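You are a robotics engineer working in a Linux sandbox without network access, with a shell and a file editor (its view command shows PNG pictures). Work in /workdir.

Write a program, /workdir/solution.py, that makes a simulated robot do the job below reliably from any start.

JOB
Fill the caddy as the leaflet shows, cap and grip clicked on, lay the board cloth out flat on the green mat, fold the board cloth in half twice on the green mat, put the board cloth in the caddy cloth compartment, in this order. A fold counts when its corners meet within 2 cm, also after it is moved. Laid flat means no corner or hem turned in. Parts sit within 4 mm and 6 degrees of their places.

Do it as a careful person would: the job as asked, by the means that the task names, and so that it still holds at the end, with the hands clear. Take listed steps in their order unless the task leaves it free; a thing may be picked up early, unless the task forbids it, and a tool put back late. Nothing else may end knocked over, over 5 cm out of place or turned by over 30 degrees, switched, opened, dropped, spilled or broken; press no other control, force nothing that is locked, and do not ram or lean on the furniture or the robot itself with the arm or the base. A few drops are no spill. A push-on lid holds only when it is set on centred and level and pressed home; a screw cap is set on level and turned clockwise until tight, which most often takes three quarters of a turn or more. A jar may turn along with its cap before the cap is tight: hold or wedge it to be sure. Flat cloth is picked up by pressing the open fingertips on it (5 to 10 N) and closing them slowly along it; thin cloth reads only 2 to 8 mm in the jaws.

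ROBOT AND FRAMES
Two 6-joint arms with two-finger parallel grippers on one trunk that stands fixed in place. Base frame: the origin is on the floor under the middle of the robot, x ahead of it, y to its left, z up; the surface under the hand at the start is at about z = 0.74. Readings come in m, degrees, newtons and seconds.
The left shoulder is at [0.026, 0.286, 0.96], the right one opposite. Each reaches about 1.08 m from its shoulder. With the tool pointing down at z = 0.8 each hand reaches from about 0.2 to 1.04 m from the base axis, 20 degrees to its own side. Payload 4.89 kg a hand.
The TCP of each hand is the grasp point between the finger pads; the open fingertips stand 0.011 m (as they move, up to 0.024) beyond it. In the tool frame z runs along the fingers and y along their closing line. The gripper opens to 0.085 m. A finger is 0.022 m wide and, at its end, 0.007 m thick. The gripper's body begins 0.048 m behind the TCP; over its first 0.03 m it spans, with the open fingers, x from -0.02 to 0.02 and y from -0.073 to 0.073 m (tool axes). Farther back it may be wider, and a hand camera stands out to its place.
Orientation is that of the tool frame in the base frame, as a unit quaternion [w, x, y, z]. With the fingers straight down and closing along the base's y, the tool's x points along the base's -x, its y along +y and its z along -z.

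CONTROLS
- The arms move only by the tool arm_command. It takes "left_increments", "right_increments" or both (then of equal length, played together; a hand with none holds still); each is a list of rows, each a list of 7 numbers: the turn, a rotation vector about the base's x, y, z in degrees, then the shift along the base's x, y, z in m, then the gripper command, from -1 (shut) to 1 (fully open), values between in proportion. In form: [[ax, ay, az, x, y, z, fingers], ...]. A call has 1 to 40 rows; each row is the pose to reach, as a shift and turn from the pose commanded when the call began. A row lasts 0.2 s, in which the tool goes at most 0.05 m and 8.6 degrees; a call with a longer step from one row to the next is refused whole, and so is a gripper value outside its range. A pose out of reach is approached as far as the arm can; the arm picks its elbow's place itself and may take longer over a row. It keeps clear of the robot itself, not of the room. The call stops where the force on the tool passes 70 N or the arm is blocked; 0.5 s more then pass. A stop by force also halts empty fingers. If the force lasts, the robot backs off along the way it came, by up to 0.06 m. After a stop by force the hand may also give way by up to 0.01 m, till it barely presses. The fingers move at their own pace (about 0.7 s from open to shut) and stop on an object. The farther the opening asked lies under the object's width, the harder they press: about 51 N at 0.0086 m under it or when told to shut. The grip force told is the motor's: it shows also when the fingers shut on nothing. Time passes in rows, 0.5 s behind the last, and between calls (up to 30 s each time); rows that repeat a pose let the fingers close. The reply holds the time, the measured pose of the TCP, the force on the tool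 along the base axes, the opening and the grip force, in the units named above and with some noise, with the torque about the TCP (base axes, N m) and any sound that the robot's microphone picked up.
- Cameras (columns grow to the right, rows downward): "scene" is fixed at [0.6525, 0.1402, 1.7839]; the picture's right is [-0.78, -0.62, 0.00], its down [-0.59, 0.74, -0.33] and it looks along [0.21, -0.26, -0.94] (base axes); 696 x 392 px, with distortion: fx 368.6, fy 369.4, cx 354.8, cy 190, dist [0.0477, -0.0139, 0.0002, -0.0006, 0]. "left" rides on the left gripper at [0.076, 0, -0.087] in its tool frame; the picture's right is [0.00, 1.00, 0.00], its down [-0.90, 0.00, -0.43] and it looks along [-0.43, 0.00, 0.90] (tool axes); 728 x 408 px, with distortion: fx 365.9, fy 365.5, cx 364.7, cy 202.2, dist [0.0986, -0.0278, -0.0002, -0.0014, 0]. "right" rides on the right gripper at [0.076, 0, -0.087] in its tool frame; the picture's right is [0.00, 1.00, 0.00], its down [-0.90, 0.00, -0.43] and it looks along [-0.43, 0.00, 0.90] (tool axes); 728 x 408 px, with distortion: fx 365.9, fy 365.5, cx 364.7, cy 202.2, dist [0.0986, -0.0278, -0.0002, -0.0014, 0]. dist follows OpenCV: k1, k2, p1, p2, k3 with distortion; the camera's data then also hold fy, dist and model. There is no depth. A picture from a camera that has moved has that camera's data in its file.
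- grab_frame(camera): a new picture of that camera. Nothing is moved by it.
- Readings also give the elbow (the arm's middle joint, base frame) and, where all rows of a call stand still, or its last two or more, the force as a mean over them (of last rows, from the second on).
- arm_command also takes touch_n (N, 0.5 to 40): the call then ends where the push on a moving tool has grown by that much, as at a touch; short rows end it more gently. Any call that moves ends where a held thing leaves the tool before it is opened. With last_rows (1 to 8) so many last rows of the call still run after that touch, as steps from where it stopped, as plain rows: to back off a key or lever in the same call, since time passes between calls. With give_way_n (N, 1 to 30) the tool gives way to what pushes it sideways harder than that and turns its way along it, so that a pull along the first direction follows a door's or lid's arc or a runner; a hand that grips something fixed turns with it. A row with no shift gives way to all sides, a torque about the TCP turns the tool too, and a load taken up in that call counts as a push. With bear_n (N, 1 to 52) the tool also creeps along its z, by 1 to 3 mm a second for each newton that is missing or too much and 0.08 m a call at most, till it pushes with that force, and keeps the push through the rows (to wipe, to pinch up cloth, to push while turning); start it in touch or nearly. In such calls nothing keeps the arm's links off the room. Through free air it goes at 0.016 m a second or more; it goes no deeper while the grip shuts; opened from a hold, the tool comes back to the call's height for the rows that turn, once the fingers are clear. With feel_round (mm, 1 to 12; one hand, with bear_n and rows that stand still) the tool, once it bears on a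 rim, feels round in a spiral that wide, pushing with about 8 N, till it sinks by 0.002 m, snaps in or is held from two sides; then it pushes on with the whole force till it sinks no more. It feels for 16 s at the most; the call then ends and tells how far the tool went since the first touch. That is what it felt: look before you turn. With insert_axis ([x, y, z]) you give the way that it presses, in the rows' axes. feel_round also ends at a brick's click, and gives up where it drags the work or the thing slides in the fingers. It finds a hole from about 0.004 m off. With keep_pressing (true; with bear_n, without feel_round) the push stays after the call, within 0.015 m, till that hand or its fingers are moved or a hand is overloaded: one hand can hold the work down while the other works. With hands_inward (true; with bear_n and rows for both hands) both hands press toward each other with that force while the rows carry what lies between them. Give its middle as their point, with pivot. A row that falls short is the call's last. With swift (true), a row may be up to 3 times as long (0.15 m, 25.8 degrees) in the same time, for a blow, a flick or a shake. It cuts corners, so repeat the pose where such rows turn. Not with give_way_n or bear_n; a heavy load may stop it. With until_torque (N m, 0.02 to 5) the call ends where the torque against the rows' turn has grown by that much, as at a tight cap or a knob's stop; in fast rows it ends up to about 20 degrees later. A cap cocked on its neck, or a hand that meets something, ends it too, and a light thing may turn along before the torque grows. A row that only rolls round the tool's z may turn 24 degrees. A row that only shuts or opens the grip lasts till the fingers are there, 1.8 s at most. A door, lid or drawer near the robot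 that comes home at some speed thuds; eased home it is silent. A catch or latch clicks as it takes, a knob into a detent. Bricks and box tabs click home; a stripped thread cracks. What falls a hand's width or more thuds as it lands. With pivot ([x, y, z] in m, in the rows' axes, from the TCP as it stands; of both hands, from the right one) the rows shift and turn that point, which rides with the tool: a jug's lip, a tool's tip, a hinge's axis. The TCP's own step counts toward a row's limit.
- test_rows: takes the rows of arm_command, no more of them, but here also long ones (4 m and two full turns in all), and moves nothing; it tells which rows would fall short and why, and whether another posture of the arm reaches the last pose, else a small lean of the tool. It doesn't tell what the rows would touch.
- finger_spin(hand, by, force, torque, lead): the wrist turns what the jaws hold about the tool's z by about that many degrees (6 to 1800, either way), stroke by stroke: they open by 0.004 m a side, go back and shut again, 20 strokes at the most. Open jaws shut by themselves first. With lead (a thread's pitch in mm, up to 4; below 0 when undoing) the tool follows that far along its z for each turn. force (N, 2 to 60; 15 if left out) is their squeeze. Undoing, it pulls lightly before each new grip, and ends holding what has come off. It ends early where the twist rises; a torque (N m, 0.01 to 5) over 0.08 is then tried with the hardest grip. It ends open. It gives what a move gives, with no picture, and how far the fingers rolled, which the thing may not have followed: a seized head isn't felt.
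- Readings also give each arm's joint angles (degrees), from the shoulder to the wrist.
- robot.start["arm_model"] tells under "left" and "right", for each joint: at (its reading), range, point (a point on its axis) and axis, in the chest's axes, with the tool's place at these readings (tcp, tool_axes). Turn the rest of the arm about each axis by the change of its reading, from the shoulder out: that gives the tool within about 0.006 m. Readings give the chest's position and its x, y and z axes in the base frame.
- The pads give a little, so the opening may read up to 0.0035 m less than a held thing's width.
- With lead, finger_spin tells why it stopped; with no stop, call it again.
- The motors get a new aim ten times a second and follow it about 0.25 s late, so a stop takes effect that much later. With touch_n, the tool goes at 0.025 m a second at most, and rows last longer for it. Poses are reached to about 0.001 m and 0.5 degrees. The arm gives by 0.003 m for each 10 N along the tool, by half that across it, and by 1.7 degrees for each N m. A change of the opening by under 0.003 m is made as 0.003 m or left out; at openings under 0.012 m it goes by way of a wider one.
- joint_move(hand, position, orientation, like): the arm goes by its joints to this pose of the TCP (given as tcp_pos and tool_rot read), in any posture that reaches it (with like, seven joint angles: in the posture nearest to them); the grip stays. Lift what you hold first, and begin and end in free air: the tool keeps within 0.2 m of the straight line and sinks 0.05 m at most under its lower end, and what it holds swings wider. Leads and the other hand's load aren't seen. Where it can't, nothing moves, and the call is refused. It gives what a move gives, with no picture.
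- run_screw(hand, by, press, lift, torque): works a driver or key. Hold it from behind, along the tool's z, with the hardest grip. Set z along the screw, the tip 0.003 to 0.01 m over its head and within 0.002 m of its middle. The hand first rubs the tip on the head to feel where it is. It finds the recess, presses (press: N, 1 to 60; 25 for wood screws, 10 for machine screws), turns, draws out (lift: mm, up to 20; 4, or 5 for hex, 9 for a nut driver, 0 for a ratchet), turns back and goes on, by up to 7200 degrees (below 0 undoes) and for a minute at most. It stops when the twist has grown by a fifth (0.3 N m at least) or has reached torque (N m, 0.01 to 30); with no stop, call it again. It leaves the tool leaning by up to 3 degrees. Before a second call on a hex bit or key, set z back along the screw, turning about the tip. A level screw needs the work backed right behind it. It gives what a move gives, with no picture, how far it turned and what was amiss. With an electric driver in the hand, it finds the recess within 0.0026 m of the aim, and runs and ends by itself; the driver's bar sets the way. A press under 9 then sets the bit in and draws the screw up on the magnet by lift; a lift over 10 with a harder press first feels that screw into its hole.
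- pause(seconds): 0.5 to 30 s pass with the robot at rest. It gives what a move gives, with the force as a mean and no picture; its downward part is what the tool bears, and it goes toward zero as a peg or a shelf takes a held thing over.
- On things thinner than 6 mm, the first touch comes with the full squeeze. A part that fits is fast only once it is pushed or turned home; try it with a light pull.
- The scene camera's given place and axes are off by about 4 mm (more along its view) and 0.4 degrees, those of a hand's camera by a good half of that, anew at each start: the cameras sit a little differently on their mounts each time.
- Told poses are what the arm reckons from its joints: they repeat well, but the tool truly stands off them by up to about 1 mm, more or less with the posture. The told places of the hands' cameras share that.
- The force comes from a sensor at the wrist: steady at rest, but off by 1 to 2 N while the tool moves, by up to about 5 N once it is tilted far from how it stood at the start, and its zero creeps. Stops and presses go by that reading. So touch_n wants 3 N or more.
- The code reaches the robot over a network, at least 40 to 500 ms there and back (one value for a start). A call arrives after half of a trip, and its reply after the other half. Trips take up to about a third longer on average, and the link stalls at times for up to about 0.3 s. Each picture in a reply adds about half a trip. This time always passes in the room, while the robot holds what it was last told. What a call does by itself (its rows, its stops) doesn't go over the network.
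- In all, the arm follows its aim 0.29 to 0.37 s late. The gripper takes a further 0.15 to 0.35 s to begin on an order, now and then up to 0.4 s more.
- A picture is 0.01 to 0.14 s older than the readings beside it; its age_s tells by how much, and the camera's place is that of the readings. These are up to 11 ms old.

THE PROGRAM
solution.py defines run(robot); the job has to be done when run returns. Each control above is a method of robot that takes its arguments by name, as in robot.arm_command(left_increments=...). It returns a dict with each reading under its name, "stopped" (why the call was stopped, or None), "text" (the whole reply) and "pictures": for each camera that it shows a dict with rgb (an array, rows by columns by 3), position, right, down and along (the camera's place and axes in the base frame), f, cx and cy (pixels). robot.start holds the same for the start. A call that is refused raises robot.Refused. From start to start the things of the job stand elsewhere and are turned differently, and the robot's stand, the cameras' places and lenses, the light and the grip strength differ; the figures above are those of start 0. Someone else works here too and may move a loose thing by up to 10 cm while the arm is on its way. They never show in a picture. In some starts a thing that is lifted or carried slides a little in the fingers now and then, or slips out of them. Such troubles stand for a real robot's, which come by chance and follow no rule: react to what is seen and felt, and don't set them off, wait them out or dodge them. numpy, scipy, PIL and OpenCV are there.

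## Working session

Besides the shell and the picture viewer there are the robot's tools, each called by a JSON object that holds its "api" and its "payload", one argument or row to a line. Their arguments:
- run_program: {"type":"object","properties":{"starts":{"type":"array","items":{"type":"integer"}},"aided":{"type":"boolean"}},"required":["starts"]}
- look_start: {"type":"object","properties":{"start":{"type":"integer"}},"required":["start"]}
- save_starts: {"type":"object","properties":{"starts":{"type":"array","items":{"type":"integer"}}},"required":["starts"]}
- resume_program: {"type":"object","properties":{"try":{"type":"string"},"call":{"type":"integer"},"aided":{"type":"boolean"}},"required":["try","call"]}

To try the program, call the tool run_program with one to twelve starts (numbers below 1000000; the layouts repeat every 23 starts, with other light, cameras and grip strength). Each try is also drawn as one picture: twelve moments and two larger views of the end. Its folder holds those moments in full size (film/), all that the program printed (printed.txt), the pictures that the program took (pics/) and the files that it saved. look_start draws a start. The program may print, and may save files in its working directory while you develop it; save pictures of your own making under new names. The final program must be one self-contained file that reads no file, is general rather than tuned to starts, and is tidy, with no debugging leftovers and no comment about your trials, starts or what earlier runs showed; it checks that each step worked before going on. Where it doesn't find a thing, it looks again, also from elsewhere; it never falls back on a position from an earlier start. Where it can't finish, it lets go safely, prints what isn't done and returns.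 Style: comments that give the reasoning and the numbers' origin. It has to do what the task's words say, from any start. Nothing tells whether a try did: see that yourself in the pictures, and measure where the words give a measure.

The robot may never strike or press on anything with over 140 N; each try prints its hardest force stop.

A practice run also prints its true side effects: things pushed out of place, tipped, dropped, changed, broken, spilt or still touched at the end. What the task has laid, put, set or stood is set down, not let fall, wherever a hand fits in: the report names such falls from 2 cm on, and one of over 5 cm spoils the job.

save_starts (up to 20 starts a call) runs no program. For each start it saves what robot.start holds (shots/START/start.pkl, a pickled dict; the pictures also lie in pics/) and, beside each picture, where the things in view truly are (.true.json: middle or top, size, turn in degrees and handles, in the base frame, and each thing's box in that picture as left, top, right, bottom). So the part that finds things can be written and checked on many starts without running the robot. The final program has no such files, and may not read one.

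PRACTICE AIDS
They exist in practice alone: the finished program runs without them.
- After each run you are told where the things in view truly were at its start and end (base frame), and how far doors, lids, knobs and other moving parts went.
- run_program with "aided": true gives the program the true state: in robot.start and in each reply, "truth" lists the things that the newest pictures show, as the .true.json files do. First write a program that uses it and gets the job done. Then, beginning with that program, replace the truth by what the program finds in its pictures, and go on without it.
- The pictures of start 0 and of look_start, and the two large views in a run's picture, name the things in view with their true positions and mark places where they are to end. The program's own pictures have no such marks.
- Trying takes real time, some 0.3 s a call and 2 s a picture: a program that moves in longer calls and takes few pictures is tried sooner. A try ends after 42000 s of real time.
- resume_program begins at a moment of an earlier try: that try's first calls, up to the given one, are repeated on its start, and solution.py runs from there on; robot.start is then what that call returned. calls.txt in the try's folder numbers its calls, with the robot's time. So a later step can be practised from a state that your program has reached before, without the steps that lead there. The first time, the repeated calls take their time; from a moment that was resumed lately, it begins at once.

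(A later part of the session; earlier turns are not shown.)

View /workdir/dev/a.png

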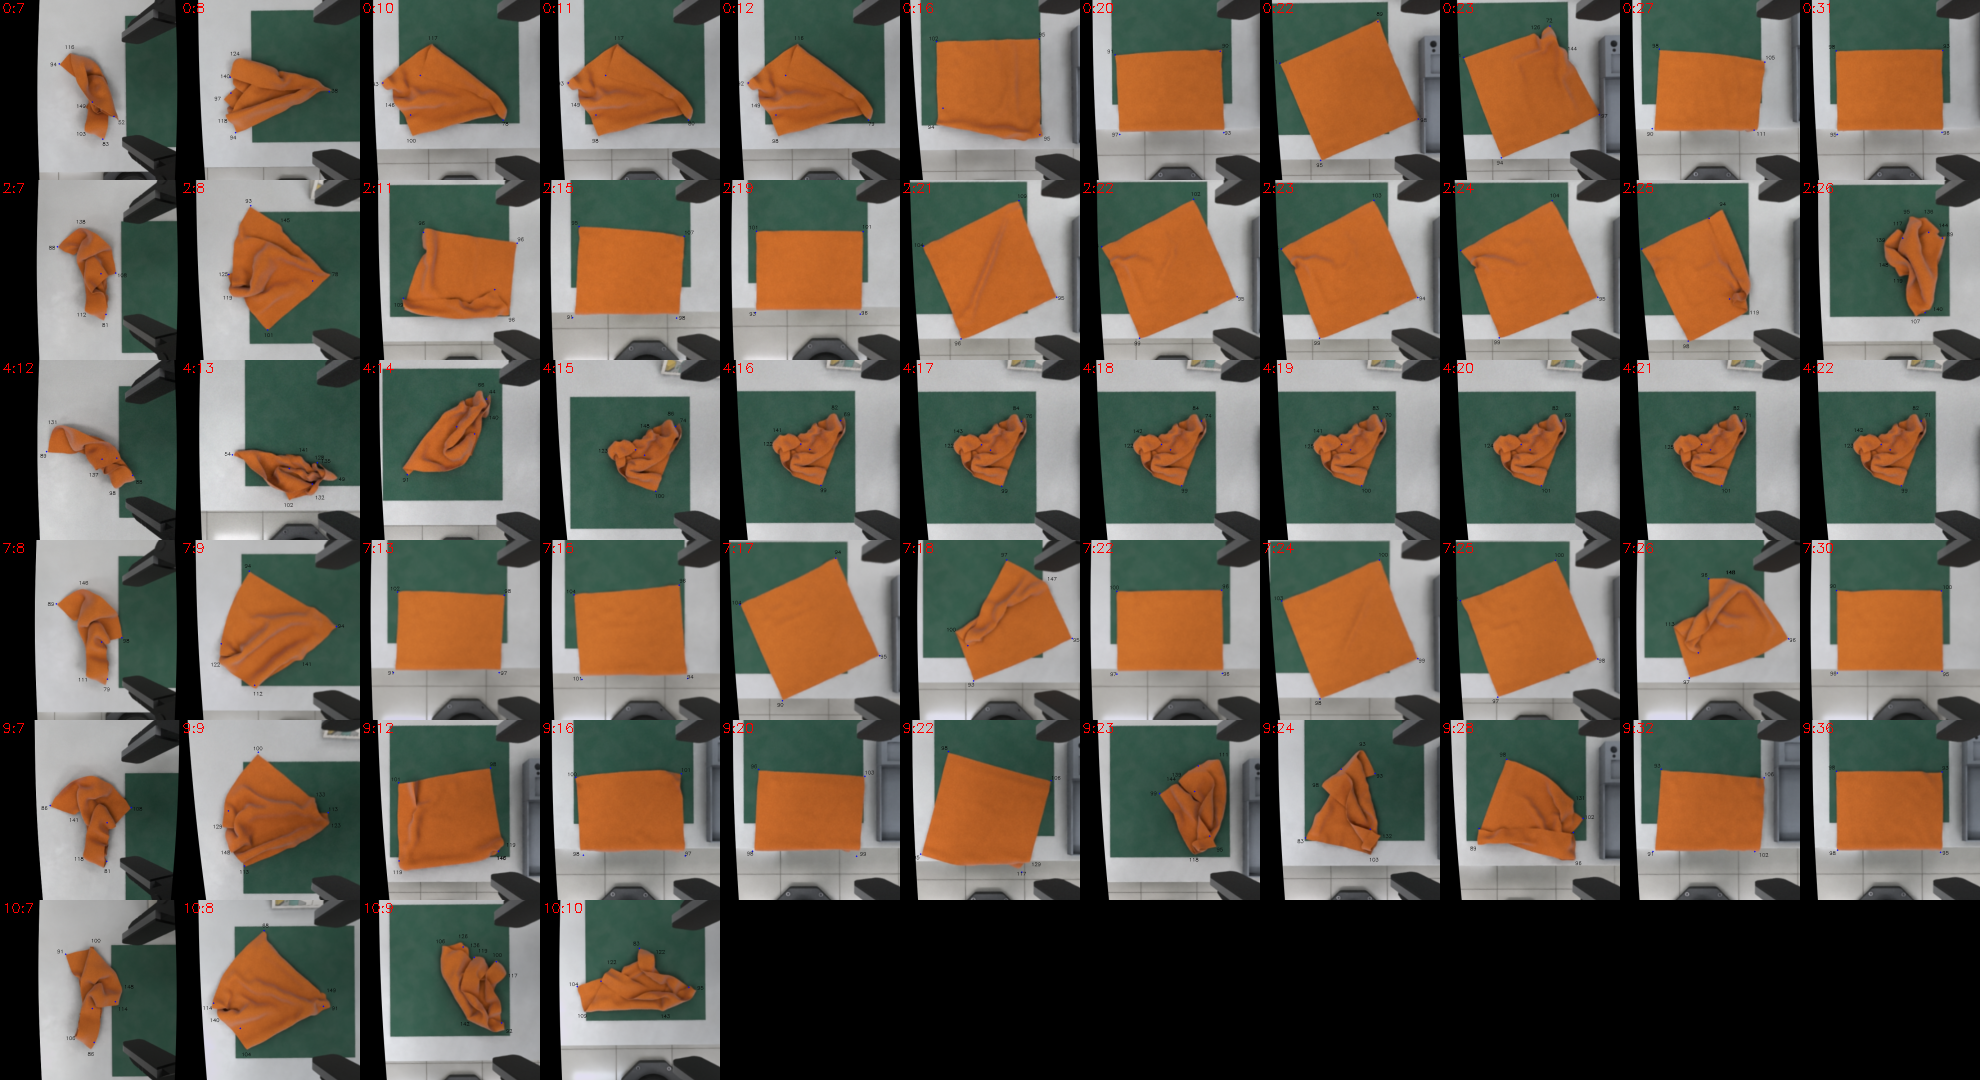

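```bash
cd /workdir; wc -l src/*.py; cat src/f_cloth.py
```

```text
   277 src/a_base.py
   150 src/b_things.py
   245 src/c_eyes.py
   235 src/c_see.py
   484 src/d_kit.py
    75 src/e_shape.py
   420 src/f_cloth.py
    11 src/t_all.py
    13 src/t_cloth.py
     7 src/t_drag.py
    15 src/t_f.py
     8 src/t_kit.py
    38 src/t_lib.py
    24 src/t_survey.py
    46 src/t_truth.py
    12 src/z_dbg.py
  2060 total
# ---------------------------------------------------------------- spreading, folding, stowing

DOWN = [0, 0, -1]
HOVER = TABLE + 0.16
BITE = 0.04     # the opening with which the cloth is pinched


def tips(xyz, R, gap=0.):
    """The pose that has the middle between the fingertips at this point."""
    return np.array(xyz, float) - tip(gap) * R[:, 2], R


class Pair:
    """Both hands as one body: for each, its fingertips' place from their middle and its orientation."""

    def __init__(self, hands):
        self.hands = hands

    @classmethod
    def abreast(cls, width, spin, lean):
        return cls({hand: (np.array([0, -SIDE[hand] * width / 2, 0]), tool(SIDE[hand] * spin, lean))
                    for hand in HANDS})

    def poses(self, x, y, z, tilt=0., spin=0.):
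        """The hands' poses, with the fingers tilted forward by at least that, and more for reach."""
        for more in range(0, 40, 2):
            swing = ry(-tilt - more) @ rz(spin)
            poses = {hand: tips([x, y, z] + swing @ place, swing @ R) for hand, (place, R) in self.hands.items()}
            if all(in_reach(hand, *pose) for hand, pose in poses.items()):
                break
        if more: dbg('   more tilt', x, y, z, tilt, more)  #DBG
        return poses

    def ways(self, stops):
        poses = [self.poses(*stop) for stop in stops]
        return {hand: [pose[hand] for pose in poses] for hand in HANDS}


class Spoilt(Exception):
    """The cloth is not as it should be, and has to be spread out anew."""


class Cloth:
    def __init__(self, arms, eyes, kit):
        self.arms, self.eyes, self.kit = arms, eyes, kit
        self.y = eyes.mat.p[1]
        self.seen = None    # its latest outline

    # ---- looking

    def calibrate(self):
        """Three views of the mat's edges tell how the left camera sits on its mount."""
        self.arms.travel(RIGHT, PARK[RIGHT])
        pictures = self.eyes.around(LEFT, self.eyes.mat.p, 0.42, (90, 0, -90))
        self.eyes.mat = fit(self.eyes.mat, pictures, STANDING, reaches=(12, 8, 5, 3, 2.5), calibrate=True)
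        self.y = self.eyes.mat.p[1]
        dbg('mat', self.eyes.mat.p, self.eyes.mat.yaw, self.eyes.mat.match, self.eyes.mounts[LEFT])  #DBG

    def whereabouts(self):
        self.arms.go(PARK, hold=1)
        plan = Plan([TABLE_EDGE - 0.05, self.y - 0.7], [1.15, self.y + 0.7], 0.004)
        for patch in plan.patches(plan.votes([self.eyes.snap('scene')], 'orange', MAT_Z) > 0.5, 0.004, 0.01):
            return patch.mean(0)
        raise Trouble('the cloth is nowhere to be seen')

    def look(self, target, distance=0.44, hand=LEFT, z=MAT_Z + 0.001):
        """Get the cloth's whole outline; the other hand keeps out of the way."""
        arms, eyes = self.arms, self.eyes
        arms.gap.update({LEFT: OPEN, RIGHT: OPEN})
        for _ in range(4):
            poses = {**PARK, hand: sight(hand, at(target, TABLE), SIDE[hand] * 90, distance)}
            if not arms.go(poses, hold=1):      # one arm was in the other's way
                for each in sorted(HANDS, key=lambda each: each == hand):
                    arms.travel(each, poses[each])
            picture, plan = eyes.snap(hand), Plan(np.subtract(target[:2], 0.3), np.add(target[:2], 0.3), 0.001)
            mask = plan.votes([picture], 'orange', z) > 0.5
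            mask = cv2.morphologyEx(np.uint8(mask), cv2.MORPH_CLOSE, plan.disc(0.002))
            if mask.sum() * plan.cell ** 2 < 0.004:
                target = self.whereabouts()
                continue
            self.seen = Outline(plan, mask)
            self.audit(picture, plan, z)  #DBG
            shown = cv2.erode(picture.sample(plan.where(picture, z), picture.free), plan.disc(0.003), borderValue=0)
            if plan.read(shown, self.seen.xy).all():
                return self.seen
            target, distance = self.seen.middle, distance + 0.04
        raise Trouble('the cloth cannot be seen as a whole')

    def truth(self, tag, camera=None):  #DBG
        if camera and self.arms.robot.start.get('truth'): self.arms.picture(camera)  #DBG
        for t in self.arms.truth or ():  #DBG
            if t['name'] == 'board cloth':  #DBG
                C = np.array(t['own_corners']); self.C = C; d = sorted(norm(a - b) for i, a in enumerate(C) for b in C[:i])  #DBG
                dbg('TRUE', tag, '%.0f' % self.arms.last['time'], C.round(3).tolist(), 'open', t['lies_open'], 'top', t['top_z'], 'pairs', (np.array(d) * 1000).round().astype(int).tolist())  #DBG
                return d  #DBG

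    def audit(self, picture, plan, z):  #DBG
        o = self.seen; self.C = np.zeros((0, 3)); self.truth('look')  #DBG
        dbg('  seen area %.4f' % o.area, 'quad', o.quad.round(3).tolist(), 'sides', (o.sides * 1000).round().astype(int), 'missing', (o.missing * 1000).round().astype(int))  #DBG
        im = np.clip(picture.sample(plan.where(picture, z))[::-1, ::-1, ::-1] * 190, 0, 255).astype(np.uint8).copy()  #DBG
        px = lambda q: (int(len(im[0]) - 1 - (q[1] - plan.low[1]) / plan.cell), int(len(im) - 1 - (q[0] - plan.low[0]) / plan.cell))  #DBG
        for k, q in enumerate(self.C): cv2.circle(im, px(q), 2, (255, 0, 0), -1)  #DBG
        for q, angle, into, _ in o.corners(): cv2.putText(im, '%d' % angle, px(q - 0.018 * into + [-0.004, 0.01]), 0, 0.45, (0, 0, 0), 1)  #DBG
        cv2.imwrite('t%03d.png' % _N[0], im)  #DBG

    # ---- the hands' moves

    def fingertips(self, hand):
        return self.arms.pos(hand) + tip(0) * self.arms.rot(hand)[:, 2]

    def touch(self, spots, gap, over=0.016):
        """Set the fingertips down on these spots: for each hand a place and an orientation."""
        arms = self.arms
        arms.gap.update({hand: gap for hand in spots})
        if not arms.go({hand: [tips(at(xy, z), R, gap) for z in (HOVER, MAT_Z + over)]
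                        for hand, (xy, R) in spots.items()}, hold=1):
            raise Spoilt
        for hand, (xy, R) in spots.items():
            arms.move(hand, tips(at(xy, TABLE - 0.005), R, gap), touch_n=4)

    def holding(self, hands):
        """The jaws read 0 when they are empty, and 0.002 on a single ridge of cloth."""
        return all(self.arms.opening(hand) > 0.001 for hand in hands)

    def pinch(self, hands):
        """Close slowly while pressing on the cloth, which rises in a ridge between the fingers."""
        self.arms.grip({hand: 0 for hand in hands}, rows=5, hold=2, bear_n=8, insert_axis=DOWN)
        dbg('  pinched', [(h, self.fingertips(h).round(4).tolist(), self.arms.opening(h)) for h in hands])  #DBG
        if not self.holding(hands):
            raise Spoilt

    def carry(self, ways, **options):
        if not self.arms.go(ways, **options) or not self.holding(ways):
            dbg('LOST', [self.arms.opening(h) for h in ways], self.arms.last['stopped'], loud=True)  #DBG
            raise Spoilt

    def let_go(self, gap, back):
        """Open, draw the fingers out of the cloth that way, and rise."""
        arms = self.arms
        arms.grip({hand: gap for hand in back}, rows=2)
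        arms.go({hand: [(arms.pos(hand) + back[hand], None), (arms.pos(hand) + back[hand] + 0.1 * UP, None)]
                 for hand in back}, step=0.025)

    def along_fingers(self):
        return {hand: -0.04 * self.arms.rot(hand)[:, 2] for hand in HANDS}

    def upright_grip(self, hand, places, spins, leans, gap):
        """The first of these orientations, by cost, in which the hand gets to all the places."""
        options = [(abs(spin - spins[0]) + 0.7 * abs(lean - leans[0]), tool(spin, lean))
                   for spin in spins for lean in leans]
        for cost, R in sorted(options, key=lambda option: option[0]):
            if all(in_reach(hand, *tips(at(xy, z), R, gap)) for xy in places for z in (TABLE, HOVER)):
                return R
        return None

    # ---- spreading

    def hem_grip(self, hand, stretch, inward):
        """A grip near the start of this stretch of border that raises a ridge along it."""
        for k in range(18, 70, 4):
            along = unit(stretch[k + 40] - stretch[k - 8])
            across = inward * np.array([-along[1], along[0]])
            xy = stretch[k] + (0.008 + BITE / 2) * across
            # Both fingers have to be on the cloth with their whole width.
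            if all(self.seen.depth(xy + side * (BITE / 2 + 0.002) * across - 0.011 * along) > 0.004 for side in (-1, 1)):
                R = self.upright_grip(hand, [xy], bearing(along) + np.array([0, 12, -12, 24, -24]),
                                      (12, 6, 18, 0, 24, -6, -12, -18), BITE)
                return None if R is None else (xy, R)

    def hem_grips(self):
        """Grips on both ends of a hem, if one is to be seen that the hands reach."""
        if self.seen.area < 0.033:
            return None     # a heap's border is all folds
        # What hung free in the last lay is now on the far side.
        hems = [hem for hem in self.seen.hems() if hem[0] < 3.5 and hem[1][:, 0].min() > TABLE_EDGE + 0.04]
        for odd, stretch in sorted(hems, key=lambda hem: hem[0] - 6 * hem[1][:, 0].mean()):
            ends = sorted([(stretch, 1), (stretch[::-1], -1)], key=lambda end: -end[0][0, 1])
            grips = {hand: self.hem_grip(hand, *end) for hand, end in zip(HANDS, ends)}
            dbg('hem %.1f' % odd, [e[0][0].round(3).tolist() for e in ends], [g is not None for g in grips.values()])  #DBG
            if None not in grips.values() and norm(grips[LEFT][0] - grips[RIGHT][0]) > 0.15:
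                return grips

    def drag(self, moves):
        """Press on the cloth with the shut fingertips, and draw it along: for each hand from where to where."""
        arms, spots = self.arms, {}
        for hand, (start, end) in moves.items():
            R = self.upright_grip(hand, [start, end], [SIDE[hand] * 30], range(0, 41, 3), 0)
            if R is None:
                raise Spoilt
            spots[hand] = start + 0.011 * unit(R[:2, 2].round(6)), R    # leaning, they press with their rear edge
        self.touch(spots, 0)
        arms.go({hand: (arms.pos(hand) + at(end - start, 0), None) for hand, (start, end) in moves.items()},
                step=0.008, hold=2, bear_n=6, insert_axis=DOWN)
        arms.go({hand: (arms.pos(hand) + [-0.02, 0, 0.12], None) for hand in moves})

    def open_out(self):
        """Draw a corner at one side away from the heap's long axis: its pleats open like a fan."""
        seen = self.seen
        middle, along = rectangle(seen.xy)
        home = np.array([0.78, self.y - 0.03])

        def worth(option):
            corner, way = option
            return ((corner.xy - middle) @ way - 0.3 * abs((corner.xy - middle) @ heading(along))
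                    - 0.0012 * max(corner.angle - 105, 0) + 0.3 * (home - middle) @ way)

        options = [(corner, heading(along + side)) for corner in seen.corners() for side in (90, -90)]
        for corner, way in sorted(options, key=worth, reverse=True):
            # Leaning back a little, the fingers press with their inner edge, where the corner is wide enough.
            start = corner.xy + 0.02 * corner.into
            hand = LEFT if start[1] > self.y - 0.05 else RIGHT
            R = self.upright_grip(hand, [start], [bearing(corner.into)], (-4, -10, -16, -22), BITE)
            if R is not None and start[0] > TABLE_EDGE + 0.03:
                break
        else:
            raise Trouble('the cloth is out of reach')
        end = np.clip(start + 0.25 * unit(way + 9 * (home - start)), home - [0.1, 0.1], home + [0.12, 0.3])
        dbg('open out', hand, start, end)  #DBG
        self.touch({hand: (start, R)}, BITE, over=0.06)
        self.pinch([hand])
        turned = self.upright_grip(hand, [end], bearing(start - end) + np.array([0, 30, -30, 60, -60, 90, -90]), (0, 10, -10, 20), 0)
        self.carry({hand: [tips(at(start, TABLE + 0.04), R), tips(at(end, TABLE + 0.03), turned),
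                           tips(at(end, MAT_Z + 0.006), turned)]}, step=0.025)
        self.let_go(0.05, {hand: 0.02 * UP})
        return (seen.middle + end) / 2

    def stretch(self):
        """Draw the hands apart until the held edge is taut; returns a width that is just slack."""
        arms = self.arms

        def pull():
            return (arms.force(RIGHT)[1] - arms.force(LEFT)[1]) / 2

        slack = pull()
        for _ in range(30):
            width = self.fingertips(LEFT)[1] - self.fingertips(RIGHT)[1]
            if pull() - slack > 4 or width > CLOTH:
                break
            self.carry({hand: (arms.pos(hand) - [0, SIDE[hand] * 0.004, 0], None) for hand in HANDS}, hold=2)
        dbg('  stretched', width, pull() - slack, [arms.opening(h) for h in HANDS])  #DBG
        return width - 0.006

    def hang_and_lay(self, grips):
        """Lift the cloth by a hem, stretch it, and lay it toward the robot.

        Dragged on, it unrolls what is tucked under at its far end. The held hem is let go beyond
        the table's edge, where it falls open.
        """
        arms, y = self.arms, self.y
        self.touch(grips, BITE, over=0.035)
        self.pinch(HANDS)
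        width = norm(self.fingertips(LEFT) - self.fingertips(RIGHT))
        hanging = Pair.abreast(width - 0.015, 90, 15).poses(0.8, y, 1.07, 15)
        self.carry({hand: [(arms.pos(hand) + 0.06 * UP, None), hanging[hand]] for hand in HANDS}, step=0.03, hold=3)
        pair = Pair.abreast(self.stretch(), 90, 15)
        self.truth('hanging', 'scene')  #DBG
        self.carry(pair.ways([(0.98, y, 1.05, 45)]), step=0.03, hold=3, ease=True)
        self.carry(pair.ways([(0.93, y, 0.98, 45), (0.82, y, 0.86, 45), (0.67, y, 0.775, 40)]), step=0.025, hold=1)
        # Only a sheet that lies open has weight enough on the table to stay there.
        plan = Plan([0.7, y - 0.25], [1.05, y + 0.25], 0.003)
        area = plan.votes([self.eyes.snap('scene')], 'orange', MAT_Z).sum() * plan.cell ** 2
        dbg('  lying %.4f' % area)  #DBG
        if area > 0.055:
            self.carry(pair.ways([(TABLE_EDGE - 0.04, y, 0.75, 45)]), step=0.025, hold=1)
        self.let_go(0.03, self.along_fingers())

    def draw_onto_mat(self):
        """The near hem ends 0.016 inside the mat, and the middle line within easy reach."""
        seen = self.seen
        self.drag({hand: (seen.inside(corner, 0.022), np.array([0.943, self.y - SIDE[hand] * (seen.sides[2] / 2 - 0.021)]))
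                   for hand, corner in ((LEFT, FAR_LEFT), (RIGHT, FAR_RIGHT))})

    def spread(self):
        self.look(self.whereabouts(), 0.36)
        for _ in range(10):
            seen, target = self.seen, np.array([0.78, self.y])
            whole, sharp = abs(seen.sides - CLOTH) < 0.008, seen.missing < 0.007
            if whole.all() and sharp.all() and self.eyes.on_mat(np.c_[seen.quad, np.full(4, MAT_Z)], -0.003).all():
                return
            grips = self.hem_grips()
            try:
                if whole[2] and sharp[2:].all() and seen.quad[2:, 0].max() < 0.93 and seen.area > 0.055:
                    self.draw_onto_mat()
                elif grips:
                    self.hang_and_lay(grips)
                else:
                    target = seen.middle
                    target = self.open_out()
            except Spoilt:
                self.drop()
            self.look(target, 0.48)
        raise Trouble('the cloth does not lie flat')

    def drop(self):
        """Lay down whatever the hands still hold up, and let go."""
        if any(self.holding([hand]) and self.arms.opening(hand) < 0.012 and self.fingertips(hand)[2] > 0.78 for hand in HANDS):
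            self.arms.go(Pair.abreast(0.2, 90, 15).ways([(0.93, self.y, 1.08, 35), (0.68, self.y, 0.77, 20)]), step=0.025)
        self.let_go(0.05, {hand: 0.01 * UP for hand in HANDS})

    # ---- folding

    def fold_once(self):
        """Lift it by both ends of its middle line, so that it hangs double, and lay it down."""
        arms, quad, y = self.arms, self.seen.quad, self.y
        ends = {LEFT: quad[[NEAR_LEFT, FAR_LEFT]].mean(0), RIGHT: quad[[NEAR_RIGHT, FAR_RIGHT]].mean(0)}
        across = unit(ends[LEFT] - ends[RIGHT])
        spots = {hand: ends[hand] + SIDE[hand] * 0.02 * across for hand in HANDS}
        lean = next(lean for lean in range(10, 40, 2) if in_reach(RIGHT, *tips(at(spots[RIGHT], HOVER), tool(90, lean), 0.04)))
        dbg('fold 1', spots, lean)  #DBG
        self.touch({hand: (spots[hand], tool(bearing(SIDE[hand] * across), lean)) for hand in HANDS}, 0.04)
        self.pinch(HANDS)
        pair = Pair.abreast(norm(self.fingertips(LEFT) - self.fingertips(RIGHT)), 90, lean)
        self.carry(pair.ways([(quad[:, 0].mean() + 0.02, y, 0.85), (0.87, y, 0.9)]), step=0.02, hold=2)
        self.carry(pair.ways([(0.87, y, 0.885, 10), (0.8, y, 0.825, 20), (0.73, y, 0.77, 40), (0.7, y, 0.753, 45)]),
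                   step=0.02, hold=1)
        self.let_go(0.025, self.along_fingers())
        self.look([0.77, y], 0.4)
        dbg('FOLD1', np.round(self.truth('fold1') or [], 3)[:2], loud=True)  #DBG

    def fold_again(self):
        """Lift it by both ends of its short middle line, turn it, and lay it down.

        Fingers that press on two layers pinch only the upper one. So at the hems the upper layer
        is first pushed back, and the lower one pinched, which then carries both.
        """
        arms, quad = self.arms, self.seen.quad
        middle = quad.mean(0)
        out = unit(quad[2:].mean(0) - quad[:2].mean(0))
        crease, hem = self.seen.crossing(middle, -out), self.seen.crossing(middle, out)
        R = {LEFT: tool(bearing(-out), -3), RIGHT: tool(bearing(out), 25)}
        # A finger is 0.022 wide: its inner edge is 0.011 from its middle.
        self.touch({LEFT: (hem - 0.003 * out, R[LEFT])}, 0.04)
        arms.shift(LEFT, at(-0.02 * out, 0), step=0.003, hold=1, bear_n=5, insert_axis=DOWN)
        arms.move(LEFT, (arms.pos(LEFT) + 0.012 * UP, None), tips(at(hem + 0.003 * out, MAT_Z + 0.013), R[LEFT], 0.04), hold=1)
        self.truth('back', LEFT)  #DBG
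        arms.move(LEFT, tips(at(hem + 0.003 * out, TABLE - 0.005), R[LEFT], 0.04), touch_n=4)
        self.pinch([LEFT])
        arms.gap[RIGHT] = 0.036
        arms.travel(RIGHT, tips(at(crease - 0.05 * out - [0, 0.1], HOVER), R[RIGHT]))
        self.touch({RIGHT: (crease + 0.014 * out, R[RIGHT])}, 0.036, over=0.02)
        self.pinch([RIGHT])
        self.truth('pinched', LEFT)  #DBG
        ends = {hand: self.fingertips(hand) for hand in HANDS}
        middle, back = (ends[LEFT] + ends[RIGHT]) / 2, rz(-bearing(out))
        pair = Pair({hand: (back @ (ends[hand] - middle), back @ arms.rot(hand)) for hand in HANDS})
        y = self.things_y()
        self.carry(pair.ways([(*middle[:2], 0.9, 0, bearing(out))]), step=0.02, hold=2)
        self.carry(pair.ways([(*(middle[:2] + t * ([0.88, y] - middle[:2])), 0.9, 15 * t, 90 * t)
                              for t in np.linspace(0, 1, 7)[1:]]), hold=2)
        self.truth('turned', 'scene')  #DBG
        self.carry(pair.ways([(x, y, z, tilt, 90) for x, z, tilt in [
            (0.9, 0.875, 20), (0.885, 0.865, 20), (0.84, 0.856, 20), (0.79, 0.82, 30), (0.745, 0.777, 40),
            (0.715, 0.76, 45)]]), step=0.015, hold=1)
        self.let_go(0.025, {hand: 0.04 * unit([-1, 0, 1]) for hand in HANDS})
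        self.look([0.77, y], 0.28, z=MAT_Z + 0.003)
        dbg('FOLD2', np.round(self.truth('fold2') or [], 3)[-1:], loud=True)  #DBG

    def things_y(self):
        return np.clip(self.eyes.things['caddy'].p[1] + 0.33, self.y - 0.07, self.y + 0.07)

    # ---- stowing

    def pull_to_edge(self):
        """Pull the folded cloth by the corner where both creases meet: all layers come along there."""
        arms, quad = self.arms, self.seen.quad
        along = unit(quad[NEAR_LEFT] - quad[NEAR_RIGHT])
        out = np.array([along[1], -along[0]])
        R = rz(bearing(out)) @ ry(-5) @ tool(90)
        # The far finger stands 0.028 inside the spine, and stays there while the near one scoops it up.
        self.touch({RIGHT: (quad[NEAR_RIGHT] + 0.018 * along + 0.008 * out, R)}, 0.04, over=0.02)
        shares = np.minimum(np.arange(1, 10) / 7, 1)
        arms.send({RIGHT: [(arms.pos(RIGHT) + at(0.022 * share * out, 0), R) for share in shares]},
                  {RIGHT: 0.04 * (1 - shares)}, bear_n=8, insert_axis=DOWN)
        dbg('  scooped', arms.opening(RIGHT))  #DBG
        p, by = arms.pos(RIGHT), TABLE_EDGE - 0.035 - quad[NEAR_RIGHT, 0]
        self.carry({RIGHT: [(p + 0.004 * UP, R), (p + [by, 0.8 * by, 0.002], R)]}, step=0.012, hold=1)
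        shares = np.minimum(np.arange(1, 8) / 5, 1)
        arms.send({RIGHT: [(arms.pos(RIGHT) - at(0.015 * share * out, 0), R) for share in shares]}, {RIGHT: 0.04 * shares})
        arms.shift(RIGHT, 0.1 * UP)
        self.look(self.seen.middle + [by, 0.8 * by], 0.3, RIGHT, z=TABLE + 0.003)
        dbg('EDGE', np.round(self.truth('edge') or [], 3)[-1:], self.seen.quad[:2].round(3).tolist(), loud=True)  #DBG

    def stow(self):
        """Take the overhanging spine by its faces with both hands, and lay the cloth into the compartment."""
        arms, spine = self.arms, self.seen.quad[:2].mean(0)
        self.kit.see_caddy()
        x, y = self.eyes.things['caddy'].place(COMPARTMENT)[:2]
        wall = x + 0.099
        pair = Pair.abreast(0.118, 90, 11)
        arms.gap.update({LEFT: 0.05, RIGHT: 0.05})
        arms.go(Pair.abreast(0.22, 90, 11).ways([(0.56, spine[1], 0.95, 40)]))
        at_edge = TABLE_EDGE - 0.005
        arms.go(pair.ways([(0.53, spine[1], 0.8, 65), (0.53, spine[1], 0.745, 65), (at_edge, spine[1], 0.743, 65)]), step=0.025, hold=1)
        arms.grip({LEFT: 0, RIGHT: 0}, rows=5, hold=2)
        dbg('  faces', [(arms.opening(h), arms.force(h)) for h in HANDS])  #DBG
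        self.carry(pair.ways([(0.59, spine[1], 0.78, 55), (0.63, spine[1], 0.85, 30), (0.68, spine[1], 0.92, 20)]), step=0.02, hold=2)
        self.carry(pair.ways([(wall - 0.05, y, 0.92, 25)]), step=0.03, hold=2, ease=True)
        self.truth('over', 'scene')  #DBG
        self.carry(pair.ways([(wall - 0.04, y, 0.887, 28), (wall + 0.002, y, 0.887, 30)]), step=0.012, hold=1)
        self.carry(pair.ways([(wall - back, y, z, tilt) for back, z, tilt in [
            (0.002, 0.868, 30), (0.035, 0.85, 28), (0.08, 0.82, 28), (0.13, 0.778, 30), (0.155, 0.76, 35)]]), step=0.015, hold=1)
        self.let_go(0.018, {hand: np.array([-0.018, 0, 0.034]) for hand in HANDS})
        self.look([x, y], 0.3, RIGHT, z=TABLE + 0.008)
        dbg('STOWED', np.round(self.truth('stowed') or [], 3)[-1:], '%.0f' % arms.last['time'], loud=True)  #DBG

    def put_away(self):
        self.calibrate()
        for _ in range(2):
            try:
                self.spread()
                dbg('FLAT %.0f' % self.arms.last['time'], loud=True)  #DBG
                self.fold_once()
                self.fold_again()
                self.pull_to_edge()
                self.stow()
                return
            except Spoilt:
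                dbg('SPOILT', loud=True)  #DBG
                self.drop()
        raise Trouble('the cloth is not folded and stowed')
```

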